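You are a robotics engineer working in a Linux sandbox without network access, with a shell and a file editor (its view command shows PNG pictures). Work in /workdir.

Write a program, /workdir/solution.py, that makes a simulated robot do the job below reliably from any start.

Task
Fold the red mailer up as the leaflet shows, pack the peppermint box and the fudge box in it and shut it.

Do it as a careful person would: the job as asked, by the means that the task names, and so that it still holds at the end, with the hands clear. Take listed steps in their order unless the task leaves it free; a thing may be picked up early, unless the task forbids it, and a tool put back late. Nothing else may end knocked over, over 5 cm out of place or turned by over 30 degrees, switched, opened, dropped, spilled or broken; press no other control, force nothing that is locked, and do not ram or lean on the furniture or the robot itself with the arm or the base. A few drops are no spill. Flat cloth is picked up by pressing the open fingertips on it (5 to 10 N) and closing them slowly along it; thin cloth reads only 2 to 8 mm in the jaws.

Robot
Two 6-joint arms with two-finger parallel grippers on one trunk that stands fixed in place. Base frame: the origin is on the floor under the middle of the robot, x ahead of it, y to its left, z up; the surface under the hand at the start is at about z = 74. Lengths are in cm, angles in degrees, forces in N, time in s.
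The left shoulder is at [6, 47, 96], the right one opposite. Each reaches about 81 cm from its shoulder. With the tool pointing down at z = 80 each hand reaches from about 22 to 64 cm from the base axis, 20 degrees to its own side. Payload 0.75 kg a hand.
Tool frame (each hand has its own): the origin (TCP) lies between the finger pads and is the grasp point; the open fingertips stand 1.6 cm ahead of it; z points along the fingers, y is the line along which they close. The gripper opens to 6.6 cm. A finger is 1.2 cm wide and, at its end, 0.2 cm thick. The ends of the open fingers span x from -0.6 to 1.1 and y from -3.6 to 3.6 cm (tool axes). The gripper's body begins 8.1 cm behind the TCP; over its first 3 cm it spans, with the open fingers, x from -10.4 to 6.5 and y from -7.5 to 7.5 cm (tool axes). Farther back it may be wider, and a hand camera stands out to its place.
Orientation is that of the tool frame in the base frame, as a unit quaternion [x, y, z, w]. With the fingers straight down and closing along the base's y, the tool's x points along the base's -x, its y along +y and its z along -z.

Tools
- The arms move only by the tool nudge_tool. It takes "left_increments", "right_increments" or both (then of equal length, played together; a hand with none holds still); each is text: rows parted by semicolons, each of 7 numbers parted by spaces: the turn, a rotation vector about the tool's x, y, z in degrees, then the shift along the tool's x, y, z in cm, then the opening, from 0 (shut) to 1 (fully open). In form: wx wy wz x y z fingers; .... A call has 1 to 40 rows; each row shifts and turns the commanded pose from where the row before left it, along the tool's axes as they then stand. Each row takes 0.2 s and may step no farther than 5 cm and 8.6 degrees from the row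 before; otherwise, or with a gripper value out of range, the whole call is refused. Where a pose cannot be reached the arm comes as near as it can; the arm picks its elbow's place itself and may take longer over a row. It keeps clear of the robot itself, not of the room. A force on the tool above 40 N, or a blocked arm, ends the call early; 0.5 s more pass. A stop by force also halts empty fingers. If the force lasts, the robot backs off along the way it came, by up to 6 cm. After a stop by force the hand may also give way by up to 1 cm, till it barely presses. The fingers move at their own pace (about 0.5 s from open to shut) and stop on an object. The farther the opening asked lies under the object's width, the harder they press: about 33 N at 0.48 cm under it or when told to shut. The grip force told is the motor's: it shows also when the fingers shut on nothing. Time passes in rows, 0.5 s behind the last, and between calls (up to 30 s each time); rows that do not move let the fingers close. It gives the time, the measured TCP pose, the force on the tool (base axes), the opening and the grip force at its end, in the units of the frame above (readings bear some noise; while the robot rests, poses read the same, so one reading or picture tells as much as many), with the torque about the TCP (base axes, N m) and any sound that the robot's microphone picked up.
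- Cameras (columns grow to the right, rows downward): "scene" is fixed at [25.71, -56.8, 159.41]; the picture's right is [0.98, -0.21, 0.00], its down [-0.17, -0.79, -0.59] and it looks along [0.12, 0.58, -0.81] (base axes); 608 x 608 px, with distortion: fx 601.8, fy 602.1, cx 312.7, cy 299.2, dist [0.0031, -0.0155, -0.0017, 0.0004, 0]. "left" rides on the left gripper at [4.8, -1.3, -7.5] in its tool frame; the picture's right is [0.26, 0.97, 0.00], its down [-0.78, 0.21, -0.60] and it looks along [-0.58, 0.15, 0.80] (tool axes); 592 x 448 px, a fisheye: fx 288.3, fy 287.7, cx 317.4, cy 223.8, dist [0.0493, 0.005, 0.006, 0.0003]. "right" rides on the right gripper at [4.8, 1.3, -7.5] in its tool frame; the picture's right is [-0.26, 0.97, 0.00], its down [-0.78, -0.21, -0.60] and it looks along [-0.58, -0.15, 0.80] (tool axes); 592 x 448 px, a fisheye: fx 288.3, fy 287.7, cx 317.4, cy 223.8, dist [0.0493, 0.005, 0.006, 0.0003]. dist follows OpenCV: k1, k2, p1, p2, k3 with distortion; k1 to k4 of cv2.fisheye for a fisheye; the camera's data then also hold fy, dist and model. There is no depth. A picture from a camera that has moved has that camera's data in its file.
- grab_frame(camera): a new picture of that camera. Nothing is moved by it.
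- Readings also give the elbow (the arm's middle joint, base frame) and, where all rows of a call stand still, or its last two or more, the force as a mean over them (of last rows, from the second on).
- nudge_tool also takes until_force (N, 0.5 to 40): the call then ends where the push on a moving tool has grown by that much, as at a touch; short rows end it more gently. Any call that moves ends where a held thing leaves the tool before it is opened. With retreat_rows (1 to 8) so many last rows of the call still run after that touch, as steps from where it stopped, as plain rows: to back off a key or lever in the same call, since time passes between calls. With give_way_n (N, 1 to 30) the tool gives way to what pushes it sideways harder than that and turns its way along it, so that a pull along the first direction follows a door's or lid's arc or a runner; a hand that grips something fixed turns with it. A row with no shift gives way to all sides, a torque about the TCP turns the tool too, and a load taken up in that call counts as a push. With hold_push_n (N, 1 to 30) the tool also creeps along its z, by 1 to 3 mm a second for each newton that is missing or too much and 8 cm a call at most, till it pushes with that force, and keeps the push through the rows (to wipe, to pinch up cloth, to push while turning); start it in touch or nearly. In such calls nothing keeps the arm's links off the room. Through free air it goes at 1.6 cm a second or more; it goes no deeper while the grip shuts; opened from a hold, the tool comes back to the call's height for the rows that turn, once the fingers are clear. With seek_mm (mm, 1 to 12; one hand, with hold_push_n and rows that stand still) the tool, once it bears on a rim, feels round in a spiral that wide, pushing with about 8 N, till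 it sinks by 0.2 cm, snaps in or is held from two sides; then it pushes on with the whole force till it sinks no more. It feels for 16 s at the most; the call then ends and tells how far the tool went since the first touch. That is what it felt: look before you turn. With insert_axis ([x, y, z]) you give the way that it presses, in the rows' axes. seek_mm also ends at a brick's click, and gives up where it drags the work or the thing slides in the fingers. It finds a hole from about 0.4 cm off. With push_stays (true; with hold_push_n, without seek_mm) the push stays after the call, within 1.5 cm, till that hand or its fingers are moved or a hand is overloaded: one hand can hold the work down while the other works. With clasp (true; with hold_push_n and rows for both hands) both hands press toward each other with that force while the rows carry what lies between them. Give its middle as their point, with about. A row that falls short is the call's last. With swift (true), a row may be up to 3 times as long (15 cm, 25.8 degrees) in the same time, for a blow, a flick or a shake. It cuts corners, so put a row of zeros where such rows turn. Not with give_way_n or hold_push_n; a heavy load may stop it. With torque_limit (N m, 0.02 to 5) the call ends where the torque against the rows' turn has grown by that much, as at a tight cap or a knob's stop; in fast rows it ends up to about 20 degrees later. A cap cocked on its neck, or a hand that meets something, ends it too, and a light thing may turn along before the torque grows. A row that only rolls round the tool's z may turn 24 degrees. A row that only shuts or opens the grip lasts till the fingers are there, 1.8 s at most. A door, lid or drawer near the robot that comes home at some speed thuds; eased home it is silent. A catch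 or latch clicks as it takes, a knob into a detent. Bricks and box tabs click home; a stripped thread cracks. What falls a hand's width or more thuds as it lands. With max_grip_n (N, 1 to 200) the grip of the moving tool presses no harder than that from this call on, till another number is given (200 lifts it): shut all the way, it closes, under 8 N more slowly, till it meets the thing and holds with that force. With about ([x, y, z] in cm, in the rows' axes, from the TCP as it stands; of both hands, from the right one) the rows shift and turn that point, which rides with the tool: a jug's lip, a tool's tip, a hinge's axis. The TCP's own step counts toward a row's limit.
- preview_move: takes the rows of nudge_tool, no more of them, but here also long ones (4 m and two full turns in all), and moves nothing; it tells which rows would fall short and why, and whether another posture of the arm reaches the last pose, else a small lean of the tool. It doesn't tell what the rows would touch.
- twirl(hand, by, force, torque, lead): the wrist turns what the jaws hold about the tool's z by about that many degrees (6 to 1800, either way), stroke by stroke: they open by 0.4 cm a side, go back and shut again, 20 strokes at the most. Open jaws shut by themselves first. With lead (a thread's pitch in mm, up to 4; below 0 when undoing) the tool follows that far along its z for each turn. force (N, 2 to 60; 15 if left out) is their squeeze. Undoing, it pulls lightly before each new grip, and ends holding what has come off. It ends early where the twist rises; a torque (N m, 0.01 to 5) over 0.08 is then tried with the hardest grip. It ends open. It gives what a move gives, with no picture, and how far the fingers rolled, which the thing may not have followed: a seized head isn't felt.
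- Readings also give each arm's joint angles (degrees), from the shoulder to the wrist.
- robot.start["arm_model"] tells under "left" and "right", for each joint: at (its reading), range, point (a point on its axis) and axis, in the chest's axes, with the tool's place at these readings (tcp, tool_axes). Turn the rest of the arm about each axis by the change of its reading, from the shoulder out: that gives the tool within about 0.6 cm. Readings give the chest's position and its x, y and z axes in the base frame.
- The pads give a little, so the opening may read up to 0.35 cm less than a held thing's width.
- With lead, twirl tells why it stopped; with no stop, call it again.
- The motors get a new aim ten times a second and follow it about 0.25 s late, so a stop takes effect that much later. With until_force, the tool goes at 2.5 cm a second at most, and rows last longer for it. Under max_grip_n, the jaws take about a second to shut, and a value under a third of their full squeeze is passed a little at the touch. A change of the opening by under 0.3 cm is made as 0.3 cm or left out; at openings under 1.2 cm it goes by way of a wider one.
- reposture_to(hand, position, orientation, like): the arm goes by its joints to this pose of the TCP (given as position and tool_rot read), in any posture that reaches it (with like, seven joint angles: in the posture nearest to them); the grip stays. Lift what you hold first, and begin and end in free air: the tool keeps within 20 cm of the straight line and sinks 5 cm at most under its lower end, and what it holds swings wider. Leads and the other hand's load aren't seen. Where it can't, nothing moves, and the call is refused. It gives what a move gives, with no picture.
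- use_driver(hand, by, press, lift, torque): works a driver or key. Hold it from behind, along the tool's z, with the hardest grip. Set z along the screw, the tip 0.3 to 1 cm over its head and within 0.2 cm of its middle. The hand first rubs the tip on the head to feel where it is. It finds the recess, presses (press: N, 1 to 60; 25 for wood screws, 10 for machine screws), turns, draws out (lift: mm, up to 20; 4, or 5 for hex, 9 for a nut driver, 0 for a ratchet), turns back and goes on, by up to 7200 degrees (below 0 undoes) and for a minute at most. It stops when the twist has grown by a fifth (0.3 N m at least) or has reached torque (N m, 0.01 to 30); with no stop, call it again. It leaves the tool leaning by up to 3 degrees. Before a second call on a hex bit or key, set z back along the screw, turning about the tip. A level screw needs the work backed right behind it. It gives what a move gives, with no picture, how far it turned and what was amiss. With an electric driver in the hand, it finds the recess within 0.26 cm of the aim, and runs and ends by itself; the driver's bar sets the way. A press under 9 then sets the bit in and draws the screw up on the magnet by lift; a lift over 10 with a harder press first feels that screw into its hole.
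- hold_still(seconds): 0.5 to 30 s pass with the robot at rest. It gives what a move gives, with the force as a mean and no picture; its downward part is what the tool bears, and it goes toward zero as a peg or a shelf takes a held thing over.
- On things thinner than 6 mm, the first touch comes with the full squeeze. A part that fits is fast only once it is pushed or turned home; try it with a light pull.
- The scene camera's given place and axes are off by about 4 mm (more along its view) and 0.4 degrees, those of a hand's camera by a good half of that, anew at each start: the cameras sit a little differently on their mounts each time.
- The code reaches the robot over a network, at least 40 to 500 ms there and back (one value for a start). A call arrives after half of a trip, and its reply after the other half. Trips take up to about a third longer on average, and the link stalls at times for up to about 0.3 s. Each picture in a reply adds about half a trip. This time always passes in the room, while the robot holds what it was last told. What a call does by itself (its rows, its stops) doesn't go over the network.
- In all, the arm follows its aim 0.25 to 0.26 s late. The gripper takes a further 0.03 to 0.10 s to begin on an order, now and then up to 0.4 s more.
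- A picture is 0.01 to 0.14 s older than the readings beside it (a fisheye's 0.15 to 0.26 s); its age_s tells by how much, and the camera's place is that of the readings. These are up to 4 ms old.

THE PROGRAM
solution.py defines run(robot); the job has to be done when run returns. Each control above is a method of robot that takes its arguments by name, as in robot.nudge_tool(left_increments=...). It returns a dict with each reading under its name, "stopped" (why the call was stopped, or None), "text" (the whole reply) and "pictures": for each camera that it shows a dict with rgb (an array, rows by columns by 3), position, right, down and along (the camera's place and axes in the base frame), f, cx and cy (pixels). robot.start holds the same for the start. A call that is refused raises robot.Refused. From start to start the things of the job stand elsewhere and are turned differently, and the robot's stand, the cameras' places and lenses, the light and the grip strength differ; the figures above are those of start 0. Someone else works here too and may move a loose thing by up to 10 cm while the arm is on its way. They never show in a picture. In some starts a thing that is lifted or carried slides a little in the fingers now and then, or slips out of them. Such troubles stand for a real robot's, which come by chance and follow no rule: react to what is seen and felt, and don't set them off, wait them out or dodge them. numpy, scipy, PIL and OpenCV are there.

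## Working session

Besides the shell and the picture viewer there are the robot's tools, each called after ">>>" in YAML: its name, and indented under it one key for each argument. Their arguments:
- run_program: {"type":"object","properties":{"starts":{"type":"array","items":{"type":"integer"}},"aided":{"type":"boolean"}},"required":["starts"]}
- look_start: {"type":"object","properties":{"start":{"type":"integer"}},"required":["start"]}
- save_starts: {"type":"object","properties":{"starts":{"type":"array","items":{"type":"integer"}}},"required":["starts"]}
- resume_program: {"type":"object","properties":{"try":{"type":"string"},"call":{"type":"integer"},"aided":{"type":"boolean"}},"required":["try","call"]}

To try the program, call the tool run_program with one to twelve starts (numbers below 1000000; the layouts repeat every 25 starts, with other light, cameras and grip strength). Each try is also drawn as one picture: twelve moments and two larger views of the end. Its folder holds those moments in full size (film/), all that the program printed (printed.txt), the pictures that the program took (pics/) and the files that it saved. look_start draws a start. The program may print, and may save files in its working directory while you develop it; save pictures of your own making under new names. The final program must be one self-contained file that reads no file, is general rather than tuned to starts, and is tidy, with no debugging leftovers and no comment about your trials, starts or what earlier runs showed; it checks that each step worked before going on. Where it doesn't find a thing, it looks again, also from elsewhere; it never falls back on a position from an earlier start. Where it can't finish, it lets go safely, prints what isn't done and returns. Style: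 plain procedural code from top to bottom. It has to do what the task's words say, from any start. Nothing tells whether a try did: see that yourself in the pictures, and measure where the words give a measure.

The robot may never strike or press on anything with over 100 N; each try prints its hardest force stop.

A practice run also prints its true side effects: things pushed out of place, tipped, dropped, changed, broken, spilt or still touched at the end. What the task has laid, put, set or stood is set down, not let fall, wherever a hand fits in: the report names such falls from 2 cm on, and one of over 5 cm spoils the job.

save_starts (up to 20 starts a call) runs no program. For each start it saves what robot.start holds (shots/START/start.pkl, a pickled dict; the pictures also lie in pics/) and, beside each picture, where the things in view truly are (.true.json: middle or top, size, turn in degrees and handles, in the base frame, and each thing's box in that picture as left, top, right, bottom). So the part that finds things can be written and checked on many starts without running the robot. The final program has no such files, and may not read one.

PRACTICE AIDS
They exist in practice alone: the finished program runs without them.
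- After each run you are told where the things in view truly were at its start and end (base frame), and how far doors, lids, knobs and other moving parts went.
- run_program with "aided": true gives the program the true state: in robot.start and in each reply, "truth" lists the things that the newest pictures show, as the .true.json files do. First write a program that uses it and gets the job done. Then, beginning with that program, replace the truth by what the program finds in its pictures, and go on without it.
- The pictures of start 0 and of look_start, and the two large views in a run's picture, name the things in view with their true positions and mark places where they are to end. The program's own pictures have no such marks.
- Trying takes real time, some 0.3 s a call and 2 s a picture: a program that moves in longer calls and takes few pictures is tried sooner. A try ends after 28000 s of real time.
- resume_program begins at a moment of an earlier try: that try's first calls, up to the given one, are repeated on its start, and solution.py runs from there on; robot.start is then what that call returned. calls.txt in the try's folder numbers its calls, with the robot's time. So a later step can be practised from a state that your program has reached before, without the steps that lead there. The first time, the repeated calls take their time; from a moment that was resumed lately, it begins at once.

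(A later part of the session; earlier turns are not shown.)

>>> run_program:
  starts: [113,117,112,115,13,17,119,122]
  aided: true

```text
start 113: the program ran to its end; ended at 1356 s after 662 calls; force stops 0; side effects: none; picture: runs/088_start113/film.png
truly, at the start (base frame, cm): red mailer middle [30.1, 7.6, 74.1], turned -51.0 degrees; peppermint box middle [34.8, 46.8, 74.8], turned -135.0 degrees; red mailer inside top [30.4, 7.9, 74.3], turned -51.0 degrees; fudge box middle [29.4, -29.9, 74.9], turned -11.0 degrees; red mailer left lid wing middle [36.8, 27.2, 74.1], turned to 0.0 degrees (shut 90.0, open 0.0); red mailer tuck flap middle [50.2, 23.7, 74.1], turned to -0.0 degrees (shut 90.0, open 0.0); red mailer lid middle [43.7, 18.6, 74.1], turned to -0.0 degrees (shut 90.0, open 0.0); red mailer left back ear middle [29.4, 22.4, 74.1], turned to 0.0 degrees (shut 90.0, open 0.0); red mailer back wall middle [37.0, 13.2, 74.1], turned to -0.0 degrees (shut 90.0, open 0.0); red mailer front wall middle [23.3, 2.1, 74.1], turned to 0.0 degrees (shut 90.0, open 0.0); red mailer right front ear middle [30.9, -7.1, 74.1], turned to -0.0 degrees (shut 90.0, open 0.0); red mailer left outer wall middle [22.0, 17.8, 74.1], turned to -0.0 degrees (shut 90.0, open 0.0); red mailer right lid wing middle [50.6, 10.0, 74.1], turned to 0.0 degrees (shut 90.0, open 0.0); red mailer left wall top middle [19.8, 20.5, 74.1], turned to 0.0 degrees (shut 90.0, open 0.0); red mailer right outer wall middle [38.3, -2.5, 74.1], turned to -0.0 degrees (shut 90.0, open 0.0); red mailer left inner wall middle [17.6, 23.2, 74.1], turned to 0.0 degrees (shut 90.0, open 0.0)
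truly, at the end (base frame, cm): red mailer left wall top middle [36.5, 10.2, 80.4], turned to 91.8 degrees (shut 90.0, open 0.0); red mailer left outer wall middle [36.5, 10.5, 77.3], turned to 89.6 degrees (shut 90.0, open 0.0); red mailer left inner wall middle [36.5, 9.8, 77.3], turned to 87.5 degrees (shut 90.0, open 0.0); red mailer right wall top middle [36.5, -8.9, 80.4], turned to 90.4 degrees (shut 90.0, open 0.0); red mailer left lid wing middle [36.6, 8.8, 78.0], turned to 103.0 degrees (shut 90.0, open 0.0); red mailer right outer wall middle [36.5, -9.2, 77.3], turned to 89.6 degrees (shut 90.0, open 0.0); red mailer right inner wall middle [36.5, -8.5, 77.3], turned to 88.9 degrees (shut 90.0, open 0.0); red mailer right lid wing middle [36.6, -7.7, 77.9], turned to 99.7 degrees (shut 90.0, open 0.0); red mailer lid middle [36.6, 0.7, 80.2], turned to 91.5 degrees (shut 90.0, open 0.0); red mailer front wall middle [30.8, 0.6, 77.3], turned to 89.4 degrees (shut 90.0, open 0.0); red mailer tuck flap middle [31.1, 0.6, 77.2], turned to 88.1 degrees (shut 90.0, open 0.0); red mailer back wall middle [42.1, 0.7, 77.3], turned to 90.9 degrees (shut 90.0, open 0.0)
truly, parts that move: red mailer left lid wing turns from 90 (shut) to 0 (open) degrees: 0 at the start, 0 to 172 on the way, 103 at the end; red mailer tuck flap turns from 90 (shut) to 0 (open) degrees: -0 at the start, -2.4 to 125.2 on the way, 88.1 at the end; red mailer lid turns from 90 (shut) to 0 (open) degrees: -0 at the start, -6.2 to 91.5 on the way, 91.5 at the end; red mailer left back ear turns from 90 (shut) to 0 (open) degrees: 0 at the start, -0.1 to 172 on the way, 89.8 at the end; red mailer back wall turns from 90 (shut) to 0 (open) degrees: -0 at the start, -0 to 91.2 on the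 way, 90.9 at the end; red mailer front wall turns from 90 (shut) to 0 (open) degrees: 0 at the start, 0 to 146.3 on the way, 89.4 at the end; red mailer right front ear turns from 90 (shut) to 0 (open) degrees: -0 at the start, -23.1 to 172 on the way, 89.5 at the end; red mailer left outer wall turns from 90 (shut) to 0 (open) degrees: -0 at the start, -0 to 90.7 on the way, 89.6 at the end

start 117: the program ran to its end; ended at 1195 s after 597 calls; force stops 0; side effects: none; picture: runs/088_start117/film.png
truly, at the start (base frame, cm): red mailer middle [32.5, -5.6, 74.1], turned -109.0 degrees; peppermint box middle [37.2, 38.2, 74.8], turned 143.0 degrees; red mailer inside top [32.9, -5.8, 74.3], turned -109.0 degrees; fudge box middle [34.5, -39.0, 74.9], turned 150.0 degrees; red mailer right lid wing middle [45.3, -21.9, 74.1], turned to 0.0 degrees (shut 90.0, open 0.0); red mailer right back ear middle [36.6, -19.8, 74.1], turned to 0.0 degrees (shut 90.0, open 0.0); red mailer left wall top middle [38.0, 9.9, 74.1], turned to 0.0 degrees (shut 90.0, open 0.0); red mailer left outer wall middle [36.8, 6.6, 74.1], turned to -0.0 degrees (shut 90.0, open 0.0); red mailer left inner wall middle [39.1, 13.1, 74.1], turned to 0.0 degrees (shut 90.0, open 0.0); red mailer left front ear middle [28.3, 8.6, 74.1], turned to -0.0 degrees (shut 90.0, open 0.0); red mailer left back ear middle [44.7, 2.8, 74.1], turned to 0.0 degrees (shut 90.0, open 0.0); red mailer lid middle [48.9, -11.5, 74.1], turned to -0.0 degrees (shut 90.0, open 0.0); red mailer tuck flap middle [56.7, -14.2, 74.1], turned to -0.0 degrees (shut 90.0, open 0.0); red mailer right inner wall middle [25.8, -24.4, 74.1], turned to 0.0 degrees (shut 90.0, open 0.0); red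 mailer right wall top middle [27.0, -21.2, 74.1], turned to 0.0 degrees (shut 90.0, open 0.0); red mailer right outer wall middle [28.1, -17.9, 74.1], turned to -0.0 degrees (shut 90.0, open 0.0)
truly, at the end (base frame, cm): red mailer middle [39.5, -0.2, 74.1], turned -90.0 degrees; red mailer left wall top middle [39.4, 9.3, 80.5], turned to 89.5 degrees (shut 90.0, open 0.0); red mailer right wall top middle [39.5, -9.8, 80.5], turned to 87.0 degrees (shut 90.0, open 0.0); red mailer left outer wall middle [39.4, 9.6, 77.3], turned to 89.6 degrees (shut 90.0, open 0.0); red mailer right outer wall middle [39.5, -10.1, 77.3], turned to 89.6 degrees (shut 90.0, open 0.0); red mailer left inner wall middle [39.4, 8.9, 77.4], turned to 89.9 degrees (shut 90.0, open 0.0); red mailer right inner wall middle [39.5, -9.4, 77.4], turned to 92.4 degrees (shut 90.0, open 0.0); red mailer left lid wing middle [39.6, 7.9, 78.0], turned to 103.1 degrees (shut 90.0, open 0.0); red mailer lid middle [39.5, -0.2, 80.2], turned to 91.5 degrees (shut 90.0, open 0.0); red mailer front wall middle [33.8, -0.3, 77.3], turned to 89.5 degrees (shut 90.0, open 0.0); red mailer tuck flap middle [34.1, -0.3, 77.2], turned to 88.1 degrees (shut 90.0, open 0.0); red mailer back wall middle [45.1, -0.2, 77.3], turned to 90.9 degrees (shut 90.0, open 0.0)
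truly, parts that move: red mailer right lid wing turns from 90 (shut) to 0 (open) degrees: 0 at the start, 0 to 172 on the way, 100 at the end; red mailer right back ear turns from 90 (shut) to 0 (open) degrees: 0 at the start, -0.1 to 172 on the way, 89.5 at the end; red mailer left wall top turns from 90 (shut) to 0 (open) degrees: 0 at the start, 0 to 98.8 on the way, 89.5 at the end; red mailer left outer wall turns from 90 (shut) to 0 (open) degrees: -0 at the start, -0 to 90.5 on the way, 89.6 at the end; red mailer left inner wall turns from 90 (shut) to 0 (open) degrees: 0 at the start, 0 to 109.4 on the way, 89.9 at the end; red mailer left front ear turns from 90 (shut) to 0 (open) degrees: -0 at the start, -22.2 to 172 on the way, 89.5 at the end; red mailer left back ear turns from 90 (shut) to 0 (open) degrees: 0 at the start, 0 to 172 on the way, 89.5 at the end; red mailer lid turns from 90 (shut) to 0 (open) degrees: -0 at the start, -3.2 to 91.5 on the way, 91.5 at the end

start 112: the program ran to its end; ended at 1456 s after 645 calls; force stops 1, the hardest at 44 N; side effects: none; picture: runs/088_start112/film.png
truly, at the start (base frame, cm): red mailer middle [30.1, -2.6, 74.1], turned -99.0 degrees; peppermint box middle [48.9, 26.5, 74.8], turned 149.0 degrees; red mailer inside top [30.5, -2.7, 74.3], turned -99.0 degrees; fudge box middle [39.5, -31.3, 74.9], turned 167.0 degrees; red mailer right back ear middle [36.7, -15.8, 74.1], turned to 0.0 degrees (shut 90.0, open 0.0); red mailer right lid wing middle [45.5, -16.3, 74.1], turned to 0.0 degrees (shut 90.0, open 0.0); red mailer right outer wall middle [28.0, -15.4, 74.1], turned to -0.0 degrees (shut 90.0, open 0.0); red mailer right wall top middle [27.4, -18.9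, 74.1], turned to 0.0 degrees (shut 90.0, open 0.0); red mailer right inner wall middle [26.8, -22.2, 74.1], turned to 0.0 degrees (shut 90.0, open 0.0); red mailer back wall middle [38.8, -4.0, 74.1], turned to -0.0 degrees (shut 90.0, open 0.0); red mailer lid middle [47.3, -5.4, 74.1], turned to -0.0 degrees (shut 90.0, open 0.0); red mailer right front ear middle [19.6, -13.0, 74.1], turned to -0.0 degrees (shut 90.0, open 0.0); red mailer tuck flap middle [55.4, -6.8, 74.1], turned to -0.0 degrees (shut 90.0, open 0.0); red mailer left front ear middle [23.5, 10.7, 74.1], turned to -0.0 degrees (shut 90.0, open 0.0); red mailer left outer wall middle [32.2, 10.2, 74.1], turned to -0.0 degrees (shut 90.0, open 0.0); red mailer left wall top middle [32.7, 13.7, 74.1], turned to 0.0 degrees (shut 90.0, open 0.0)
truly, at the end (base frame, cm): red mailer right wall top middle [38.0, -9.9, 80.5], turned to 88.4 degrees (shut 90.0, open 0.0); red mailer left wall top middle [38.2, 9.1, 80.4], turned to 92.1 degrees (shut 90.0, open 0.0); red mailer right outer wall middle [38.0, -10.3, 77.3], turned to 89.6 degrees (shut 90.0, open 0.0); red mailer left outer wall middle [38.2, 9.4, 77.3], turned to 89.6 degrees (shut 90.0, open 0.0); red mailer right inner wall middle [38.0, -9.5, 77.4], turned to 90.9 degrees (shut 90.0, open 0.0); red mailer left inner wall middle [38.2, 8.7, 77.3], turned to 87.3 degrees (shut 90.0, open 0.0); red mailer right lid wing middle [38.2, -8.7, 77.9], turned to 101.0 degrees (shut 90.0, open 0.0); red mailer left lid wing middle [38.3, 7.8, 78.0], turned to 103.2 degrees (shut 90.0, open 0.0); red mailer lid middle [38.2, -0.4, 80.2], turned to 91.5 degrees (shut 90.0, open 0.0); red mailer front wall middle [32.4, -0.4, 77.3], turned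 to 89.5 degrees (shut 90.0, open 0.0); red mailer tuck flap middle [32.7, -0.4, 77.2], turned to 88.1 degrees (shut 90.0, open 0.0); red mailer back wall middle [43.7, -0.5, 77.3], turned to 90.9 degrees (shut 90.0, open 0.0)
truly, parts that move: red mailer right back ear turns from 90 (shut) to 0 (open) degrees: 0 at the start, -0.1 to 172 on the way, 89.5 at the end; red mailer right lid wing turns from 90 (shut) to 0 (open) degrees: 0 at the start, 0 to 172 on the way, 101 at the end; red mailer right outer wall turns from 90 (shut) to 0 (open) degrees: -0 at the start, -0 to 91 on the way, 89.6 at the end; red mailer right wall top turns from 90 (shut) to 0 (open) degrees: 0 at the start, 0 to 94.8 on the way, 88.4 at the end; red mailer right inner wall turns from 90 (shut) to 0 (open) degrees: 0 at the start, 0 to 109.8 on the way, 90.9 at the end; red mailer back wall turns from 90 (shut) to 0 (open) degrees: -0 at the start, -0 to 90.9 on the way, 90.9 at the end; red mailer lid turns from 90 (shut) to 0 (open) degrees: -0 at the start, -7.4 to 91.5 on the way, 91.5 at the end; red mailer right front ear turns from 90 (shut) to 0 (open) degrees: -0 at the start, -27.8 to 172 on the way, 89.5 at the end
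Hindered: an arm was blocked.

start 115: the program ran to its end; ended at 1232 s after 617 calls; force stops 0; side effects: none; picture: runs/088_start115/film.png
truly, at the start (base frame, cm): red mailer middle [35.5, -8.2, 74.1], turned -69.0 degrees; peppermint box middle [45.3, 34.8, 74.8], turned -130.0 degrees; red mailer inside top [35.9, -8.1, 74.3], turned -69.0 degrees; fudge box middle [52.9, -36.2, 74.9], turned 13.0 degrees; red mailer right outer wall middle [40.2, -20.3, 74.1], turned to -0.0 degrees (shut 90.0, open 0.0); red mailer left wall top middle [29.5, 7.1, 74.1], turned to 0.0 degrees (shut 90.0, open 0.0); red mailer left back ear middle [39.2, 6.1, 74.1], turned to 0.0 degrees (shut 90.0, open 0.0); red mailer left inner wall middle [28.2, 10.3, 74.1], turned to 0.0 degrees (shut 90.0, open 0.0); red mailer right wall top middle [41.5, -23.6, 74.1], turned to 0.0 degrees (shut 90.0, open 0.0); red mailer left outer wall middle [30.8, 3.9, 74.1], turned to -0.0 degrees (shut 90.0, open 0.0); red mailer right inner wall middle [42.8, -26.8, 74.1], turned to 0.0 degrees (shut 90.0, open 0.0); red mailer right front ear middle [31.8, -22.6, 74.1], turned to -0.0 degrees (shut 90.0, open 0.0); red mailer right back ear middle [47.9, -16.2, 74.1], turned to 0.0 degrees (shut 90.0, open 0.0); red mailer left lid wing middle [47.8, 8.4, 74.1], turned to 0.0 degrees (shut 90.0, open 0.0); red mailer left front ear middle [23.1, -0.2, 74.1], turned to -0.0 degrees (shut 90.0, open 0.0); red mailer front wall middle [27.3, -11.4, 74.1], turned to 0.0 degrees (shut 90.0, open 0.0)
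truly, at the end (base frame, cm): red mailer right wall top middle [37.5, -9.5, 80.4], turned to 90.9 degrees (shut 90.0, open 0.0); red mailer left wall top middle [38.0, 9.6, 80.4], turned to 91.6 degrees (shut 90.0, open 0.0); red mailer right outer wall middle [37.5, -9.8, 77.3], turned to 89.6 degrees (shut 90.0, open 0.0); red mailer left outer wall middle [38.0, 9.9, 77.3], turned to 89.6 degrees (shut 90.0, open 0.0); red mailer right inner wall middle [37.5, -9.1, 77.3], turned to 88.5 degrees (shut 90.0, open 0.0); red mailer left inner wall middle [38.0, 9.2, 77.3], turned to 87.7 degrees (shut 90.0, open 0.0); red mailer right lid wing middle [37.7, -8.3, 77.9], turned to 99.7 degrees (shut 90.0, open 0.0); red mailer left lid wing middle [38.1, 8.2, 78.0], turned to 103.1 degrees (shut 90.0, open 0.0); red mailer lid middle [37.8, 0.0, 80.2], turned to 91.5 degrees (shut 90.0, open 0.0); red mailer front wall middle [32.1, 0.2, 77.3], turned to 89.4 degrees (shut 90.0, open 0.0); red mailer tuck flap middle [32.4, 0.2, 77.2], turned to 88.1 degrees (shut 90.0, open 0.0); red mailer back wall middle [43.4, -0.1, 77.3], turned to 90.9 degrees (shut 90.0, open 0.0)
truly, parts that move: red mailer right outer wall turns from 90 (shut) to 0 (open) degrees: -0 at the start, -0 to 90.9 on the way, 89.6 at the end; red mailer left wall top turns from 90 (shut) to 0 (open) degrees: 0 at the start, 0 to 98.7 on the way, 91.6 at the end; red mailer left back ear turns from 90 (shut) to 0 (open) degrees: 0 at the start, 0 to 172 on the way, 89.5 at the end; red mailer left inner wall turns from 90 (shut) to 0 (open) degrees: 0 at the start, 0 to 109.4 on the way, 87.7 at the end; red mailer right wall top turns from 90 (shut) to 0 (open) degrees: 0 at the start, 0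 to 96.1 on the way, 90.9 at the end; red mailer left outer wall turns from 90 (shut) to 0 (open) degrees: -0 at the start, -0 to 90.6 on the way, 89.6 at the end; red mailer right inner wall turns from 90 (shut) to 0 (open) degrees: 0 at the start, 0 to 109.5 on the way, 88.5 at the end; red mailer right front ear turns from 90 (shut) to 0 (open) degrees: -0 at the start, -25.9 to 172 on the way, 89.5 at the end

start 13: the program ran to its end; ended at 1241 s after 621 calls; force stops 0; side effects: none; picture: runs/088_start13/film.png
truly, at the start (base frame, cm): red mailer middle [30.1, 7.6, 74.1], turned -51.0 degrees; peppermint box middle [34.8, 46.8, 74.8], turned -135.0 degrees; red mailer inside top [30.4, 7.9, 74.3], turned -51.0 degrees; fudge box middle [29.4, -29.9, 74.9], turned -11.0 degrees; red mailer left lid wing middle [36.8, 27.2, 74.1], turned to 0.0 degrees (shut 90.0, open 0.0); red mailer left back ear middle [29.4, 22.4, 74.1], turned to 0.0 degrees (shut 90.0, open 0.0); red mailer lid middle [43.7, 18.6, 74.1], turned to -0.0 degrees (shut 90.0, open 0.0); red mailer tuck flap middle [50.2, 23.7, 74.1], turned to -0.0 degrees (shut 90.0, open 0.0); red mailer back wall middle [37.0, 13.2, 74.1], turned to -0.0 degrees (shut 90.0, open 0.0); red mailer left outer wall middle [22.0, 17.8, 74.1], turned to -0.0 degrees (shut 90.0, open 0.0); red mailer right front ear middle [30.9, -7.1, 74.1], turned to -0.0 degrees (shut 90.0, open 0.0); red mailer left wall top middle [19.8, 20.5, 74.1], turned to 0.0 degrees (shut 90.0, open 0.0); red mailer front wall middle [23.3, 2.1, 74.1], turned to 0.0 degrees (shut 90.0, open 0.0); red mailer left inner wall middle [17.6, 23.2, 74.1], turned to 0.0 degrees (shut 90.0, open 0.0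); red mailer right outer wall middle [38.3, -2.5, 74.1], turned to -0.0 degrees (shut 90.0, open 0.0); red mailer right wall top middle [40.4, -5.2, 74.1], turned to 0.0 degrees (shut 90.0, open 0.0)
truly, at the end (base frame, cm): red mailer left wall top middle [36.9, 10.0, 80.4], turned to 91.6 degrees (shut 90.0, open 0.0); red mailer left outer wall middle [36.9, 10.3, 77.3], turned to 89.6 degrees (shut 90.0, open 0.0); red mailer right wall top middle [36.5, -9.1, 80.5], turned to 88.4 degrees (shut 90.0, open 0.0); red mailer left inner wall middle [36.8, 9.6, 77.3], turned to 87.7 degrees (shut 90.0, open 0.0); red mailer left lid wing middle [36.9, 8.6, 78.0], turned to 103.1 degrees (shut 90.0, open 0.0); red mailer right outer wall middle [36.5, -9.4, 77.3], turned to 89.6 degrees (shut 90.0, open 0.0); red mailer right inner wall middle [36.5, -8.7, 77.4], turned to 91.0 degrees (shut 90.0, open 0.0); red mailer right lid wing middle [36.6, -7.9, 77.9], turned to 99.8 degrees (shut 90.0, open 0.0); red mailer lid middle [36.7, 0.4, 80.2], turned to 91.5 degrees (shut 90.0, open 0.0); red mailer front wall middle [31.0, 0.5, 77.3], turned to 89.4 degrees (shut 90.0, open 0.0); red mailer tuck flap middle [31.3, 0.5, 77.2], turned to 88.1 degrees (shut 90.0, open 0.0); red mailer back wall middle [42.3, 0.3, 77.3], turned to 90.9 degrees (shut 90.0, open 0.0)
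truly, parts that move: red mailer left lid wing turns from 90 (shut) to 0 (open) degrees: 0 at the start, 0 to 172 on the way, 103.1 at the end; red mailer left back ear turns from 90 (shut) to 0 (open) degrees: 0 at the start, 0 to 172 on the way, 89.5 at the end; red mailer lid turns from 90 (shut) to 0 (open) degrees: -0 at the start, -3.8 to 91.5 on the way, 91.5 at the end; red mailer tuck flap turns from 90 (shut) to 0 (open) degrees: -0 at the start, -0 to 127 on the way, 88.1 at the end; red mailer back wall turns from 90 (shut) to 0 (open) degrees: -0 at the start, -0.1 to 91.2 on the way, 90.9 at the end; red mailer left outer wall turns from 90 (shut) to 0 (open) degrees: -0 at the start, -0 to 90.6 on the way, 89.6 at the end; red mailer right front ear turns from 90 (shut) to 0 (open) degrees: -0 at the start, -26.6 to 172 on the way, 89.5 at the end; red mailer left wall top turns from 90 (shut) to 0 (open) degrees: 0 at the start, 0 to 99 on the way, 91.6 at the end

start 17: the program ran to its end; ended at 1199 s after 592 calls; force stops 0; side effects: none; picture: runs/088_start17/film.png
truly, at the start (base frame, cm): red mailer middle [32.5, -5.6, 74.1], turned -109.0 degrees; peppermint box middle [37.2, 38.3, 74.8], turned 143.0 degrees; red mailer inside top [32.9, -5.8, 74.3], turned -109.0 degrees; fudge box middle [34.6, -39.0, 74.9], turned 150.0 degrees; red mailer right back ear middle [36.7, -19.8, 74.1], turned to 0.0 degrees (shut 90.0, open 0.0); red mailer right outer wall middle [28.1, -17.9, 74.1], turned to -0.0 degrees (shut 90.0, open 0.0); red mailer right wall top middle [27.0, -21.2, 74.1], turned to 0.0 degrees (shut 90.0, open 0.0); red mailer right lid wing middle [45.3, -21.9, 74.1], turned to 0.0 degrees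 (shut 90.0, open 0.0); red mailer right inner wall middle [25.8, -24.4, 74.1], turned to 0.0 degrees (shut 90.0, open 0.0); red mailer left wall top middle [38.0, 9.9, 74.1], turned to 0.0 degrees (shut 90.0, open 0.0); red mailer left inner wall middle [39.1, 13.1, 74.1], turned to 0.0 degrees (shut 90.0, open 0.0); red mailer left outer wall middle [36.8, 6.6, 74.1], turned to -0.0 degrees (shut 90.0, open 0.0); red mailer left front ear middle [28.3, 8.6, 74.1], turned to -0.0 degrees (shut 90.0, open 0.0); red mailer back wall middle [40.8, -8.6, 74.1], turned to -0.0 degrees (shut 90.0, open 0.0); red mailer lid middle [48.9, -11.4, 74.1], turned to -0.0 degrees (shut 90.0, open 0.0); red mailer right front ear middle [20.3, -14.1, 74.1], turned to -0.0 degrees (shut 90.0, open 0.0)
truly, at the end (base frame, cm): red mailer left wall top middle [39.4, 9.5, 80.5], turned to 89.2 degrees (shut 90.0, open 0.0); red mailer right wall top middle [39.0, -9.5, 80.5], turned to 89.4 degrees (shut 90.0, open 0.0); red mailer left outer wall middle [39.4, 9.8, 77.3], turned to 89.6 degrees (shut 90.0, open 0.0); red mailer right outer wall middle [39.0, -9.9, 77.3], turned to 89.6 degrees (shut 90.0, open 0.0); red mailer left inner wall middle [39.4, 9.1, 77.4], turned to 90.1 degrees (shut 90.0, open 0.0); red mailer right inner wall middle [39.0, -9.1, 77.4], turned to 89.9 degrees (shut 90.0, open 0.0); red mailer left lid wing middle [39.5, 8.2, 78.0], turned to 103.1 degrees (shut 90.0, open 0.0); red mailer right lid wing middle [39.1, -8.3, 77.9], turned to 99.9 degrees (shut 90.0, open 0.0); red mailer lid middle [39.2, 0.0, 80.2], turned to 91.5 degrees (shut 90.0, open 0.0); red mailer front wall middle [33.5, 0.1, 77.3], turned to 89.5 degrees (shut 90.0, open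 0.0); red mailer tuck flap middle [33.8, 0.1, 77.2], turned to 88.1 degrees (shut 90.0, open 0.0); red mailer back wall middle [44.8, -0.1, 77.3], turned to 90.9 degrees (shut 90.0, open 0.0)
truly, parts that move: red mailer right back ear turns from 90 (shut) to 0 (open) degrees: 0 at the start, -0.1 to 172 on the way, 89.5 at the end; red mailer right outer wall turns from 90 (shut) to 0 (open) degrees: -0 at the start, -0 to 91 on the way, 89.6 at the end; red mailer right wall top turns from 90 (shut) to 0 (open) degrees: 0 at the start, -0.1 to 97.1 on the way, 89.4 at the end; red mailer right lid wing turns from 90 (shut) to 0 (open) degrees: 0 at the start, 0 to 172 on the way, 99.9 at the end; red mailer right inner wall turns from 90 (shut) to 0 (open) degrees: 0 at the start, 0 to 110 on the way, 89.9 at the end; red mailer left wall top turns from 90 (shut) to 0 (open) degrees: 0 at the start, 0 to 98.6 on the way, 89.2 at the end; red mailer left inner wall turns from 90 (shut) to 0 (open) degrees: 0 at the start, 0 to 109.7 on the way, 90.1 at the end; red mailer left outer wall turns from 90 (shut) to 0 (open) degrees: -0 at the start, -0 to 90.6 on the way, 89.6 at the end

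start 119: the program ran to its end; ended at 1241 s after 617 calls; force stops 0; side effects: none; picture: runs/088_start119/film.png
truly, at the start (base frame, cm): red mailer middle [31.6, 7.1, 74.1], turned -109.0 degrees; peppermint box middle [38.3, 47.4, 74.8], turned -6.0 degrees; red mailer inside top [31.9, 7.0, 74.3], turned -109.0 degrees; fudge box middle [43.9, -38.4, 74.9], turned 65.0 degrees; red mailer right back ear middle [35.8, -7.0, 74.1], turned to 0.0 degrees (shut 90.0, open 0.0); red mailer right outer wall middle [27.3, -5.1, 74.1], turned to -0.0 degrees (shut 90.0, open 0.0); red mailer right wall top middle [26.2, -8.4, 74.1], turned to 0.0 degrees (shut 90.0, open 0.0); red mailer right lid wing middle [44.5, -9.0, 74.1], turned to 0.0 degrees (shut 90.0, open 0.0); red mailer right inner wall middle [25.1, -11.7, 74.1], turned to 0.0 degrees (shut 90.0, open 0.0); red mailer back wall middle [39.9, 4.3, 74.1], turned to -0.0 degrees (shut 90.0, open 0.0); red mailer left inner wall middle [38.1, 26.0, 74.1], turned to 0.0 degrees (shut 90.0, open 0.0); red mailer left wall top middle [36.9, 22.7, 74.1], turned to 0.0 degrees (shut 90.0, open 0.0); red mailer right front ear middle [19.5, -1.4, 74.1], turned to -0.0 degrees (shut 90.0, open 0.0); red mailer lid middle [48.1, 1.4, 74.1], turned to -0.0 degrees (shut 90.0, open 0.0); red mailer left outer wall middle [35.8, 19.4, 74.1], turned to -0.0 degrees (shut 90.0, open 0.0); red mailer left back ear middle [43.7, 15.7, 74.1], turned to 0.0 degrees (shut 90.0, open 0.0)
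truly, at the end (base frame, cm): red mailer left wall top middle [37.6, 9.6, 80.4], turned to 92.2 degrees (shut 90.0, open 0.0); red mailer right wall top middle [37.4, -9.4, 80.5], turned to 87.9 degrees (shut 90.0, open 0.0); red mailer left outer wall middle [37.6, 10.0, 77.3], turned to 89.6 degrees (shut 90.0, open 0.0); red mailer left inner wall middle [37.6, 9.3, 77.3], turned to 87.1 degrees (shut 90.0, open 0.0); red mailer right outer wall middle [37.4, -9.7, 77.3], turned to 89.6 degrees (shut 90.0, open 0.0); red mailer left lid wing middle [37.7, 8.3, 78.0], turned to 103.0 degrees (shut 90.0, open 0.0); red mailer right inner wall middle [37.4, -9.0, 77.4], turned to 91.4 degrees (shut 90.0, open 0.0); red mailer right lid wing middle [37.5, -8.2, 77.9], turned to 100.4 degrees (shut 90.0, open 0.0); red mailer lid middle [37.6, 0.1, 80.2], turned to 91.4 degrees (shut 90.0, open 0.0); red mailer front wall middle [31.8, 0.2, 77.3], turned to 89.4 degrees (shut 90.0, open 0.0); red mailer tuck flap middle [32.1, 0.2, 77.2], turned to 88.1 degrees (shut 90.0, open 0.0); red mailer back wall middle [43.1, 0.1, 77.3], turned to 91.0 degrees (shut 90.0, open 0.0)
truly, parts that move: red mailer right back ear turns from 90 (shut) to 0 (open) degrees: 0 at the start, -0.1 to 172 on the way, 89.5 at the end; red mailer right outer wall turns from 90 (shut) to 0 (open) degrees: -0 at the start, -0 to 90.8 on the way, 89.6 at the end; red mailer right wall top turns from 90 (shut) to 0 (open) degrees: 0 at the start, 0 to 98.8 on the way, 87.9 at the end; red mailer right lid wing turns from 90 (shut) to 0 (open) degrees: 0 at the start, 0 to 172 on the way, 100.4 at the end; red mailer right inner wall turns from 90 (shut) to 0 (open) degrees: 0 at the start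, 0 to 109.3 on the way, 91.4 at the end; red mailer back wall turns from 90 (shut) to 0 (open) degrees: -0 at the start, -0 to 91.2 on the way, 91 at the end; red mailer left inner wall turns from 90 (shut) to 0 (open) degrees: 0 at the start, 0 to 99 on the way, 87.1 at the end; red mailer left wall top turns from 90 (shut) to 0 (open) degrees: 0 at the start, 0 to 98.9 on the way, 92.2 at the end

start 122: the program ran to its end; ended at 1302 s after 640 calls; force stops 0; side effects: none; picture: runs/088_start122/film.png
truly, at the start (base frame, cm): red mailer middle [37.0, 1.9, 74.1], turned -124.0 degrees; peppermint box middle [44.7, 35.5, 74.8], turned 37.0 degrees; red mailer inside top [37.4, 1.7, 74.3], turned -124.0 degrees; fudge box middle [35.9, -36.9, 74.9], turned -146.0 degrees; red mailer left front ear middle [36.5, 16.7, 74.1], turned to -0.0 degrees (shut 90.0, open 0.0); red mailer front wall middle [29.8, 6.8, 74.1], turned to 0.0 degrees (shut 90.0, open 0.0); red mailer left outer wall middle [44.3, 12.7, 74.1], turned to -0.0 degrees (shut 90.0, open 0.0); red mailer left wall top middle [46.2, 15.6, 74.1], turned to 0.0 degrees (shut 90.0, open 0.0); red mailer left inner wall middle [48.2, 18.4, 74.1], turned to 0.0 degrees (shut 90.0, open 0.0); red mailer right wall top middle [27.8, -11.8, 74.1], turned to 0.0 degrees (shut 90.0, open 0.0); red mailer right inner wall middle [25.9, -14.6, 74.1], turned to 0.0 degrees (shut 90.0, open 0.0); red mailer right outer wall middle [29.8, -8.9, 74.1], turned to -0.0 degrees (shut 90.0, open 0.0); red mailer left back ear middle [50.9, 7.0, 74.1], turned to 0.0 degrees (shut 90.0, open 0.0); red mailer right front ear middle [23.1, -3.2, 74.1], turned to -0.0 degrees (shut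 90.0, open 0.0); red mailer back wall middle [44.3, -3.0, 74.1], turned to -0.0 degrees (shut 90.0, open 0.0); red mailer right back ear middle [37.5, -12.9, 74.1], turned to 0.0 degrees (shut 90.0, open 0.0)
truly, at the end (base frame, cm): red mailer right wall top middle [37.6, -10.0, 80.4], turned to 91.6 degrees (shut 90.0, open 0.0); red mailer left wall top middle [37.6, 9.0, 80.4], turned to 92.0 degrees (shut 90.0, open 0.0); red mailer right outer wall middle [37.6, -10.4, 77.3], turned to 89.6 degrees (shut 90.0, open 0.0); red mailer left outer wall middle [37.6, 9.4, 77.3], turned to 89.6 degrees (shut 90.0, open 0.0); red mailer right inner wall middle [37.6, -9.6, 77.3], turned to 87.8 degrees (shut 90.0, open 0.0); red mailer left inner wall middle [37.6, 8.6, 77.3], turned to 87.4 degrees (shut 90.0, open 0.0); red mailer right lid wing middle [37.7, -8.8, 77.9], turned to 100.2 degrees (shut 90.0, open 0.0); red mailer left lid wing middle [37.7, 7.7, 78.0], turned to 103.2 degrees (shut 90.0, open 0.0); red mailer lid middle [37.6, -0.5, 80.2], turned to 91.5 degrees (shut 90.0, open 0.0); red mailer front wall middle [31.9, -0.5, 77.3], turned to 89.5 degrees (shut 90.0, open 0.0); red mailer tuck flap middle [32.2, -0.5, 77.2], turned to 88.1 degrees (shut 90.0, open 0.0); red mailer back wall middle [43.2, -0.5, 77.3], turned to 90.9 degrees (shut 90.0, open 0.0)
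truly, parts that move: red mailer left front ear turns from 90 (shut) to 0 (open) degrees: -0 at the start, -27.8 to 172 on the way, 89.5 at the end; red mailer front wall turns from 90 (shut) to 0 (open) degrees: 0 at the start, 0 to 148 on the way, 89.5 at the end; red mailer left outer wall turns from 90 (shut) to 0 (open) degrees: -0 at the start, -0 to 90.5 on the way, 89.6 at the end; red mailer left wall top turns from 90 (shut) to 0 (open) degrees: 0 at the start, 0 to 98.9 on the way, 92 at the end; red mailer left inner wall turns from 90 (shut) to 0 (open) degrees: 0 at the start, 0 to 108.6 on the way, 87.4 at the end; red mailer right wall top turns from 90 (shut) to 0 (open) degrees: 0 at the start, 0 to 98.9 on the way, 91.6 at the end; red mailer right inner wall turns from 90 (shut) to 0 (open) degrees: 0 at the start, 0 to 110.6 on the way, 87.8 at the end; red mailer right outer wall turns from 90 (shut) to 0 (open) degrees: -0 at the start, -0 to 90.8 on the way, 89.6 at the end
```

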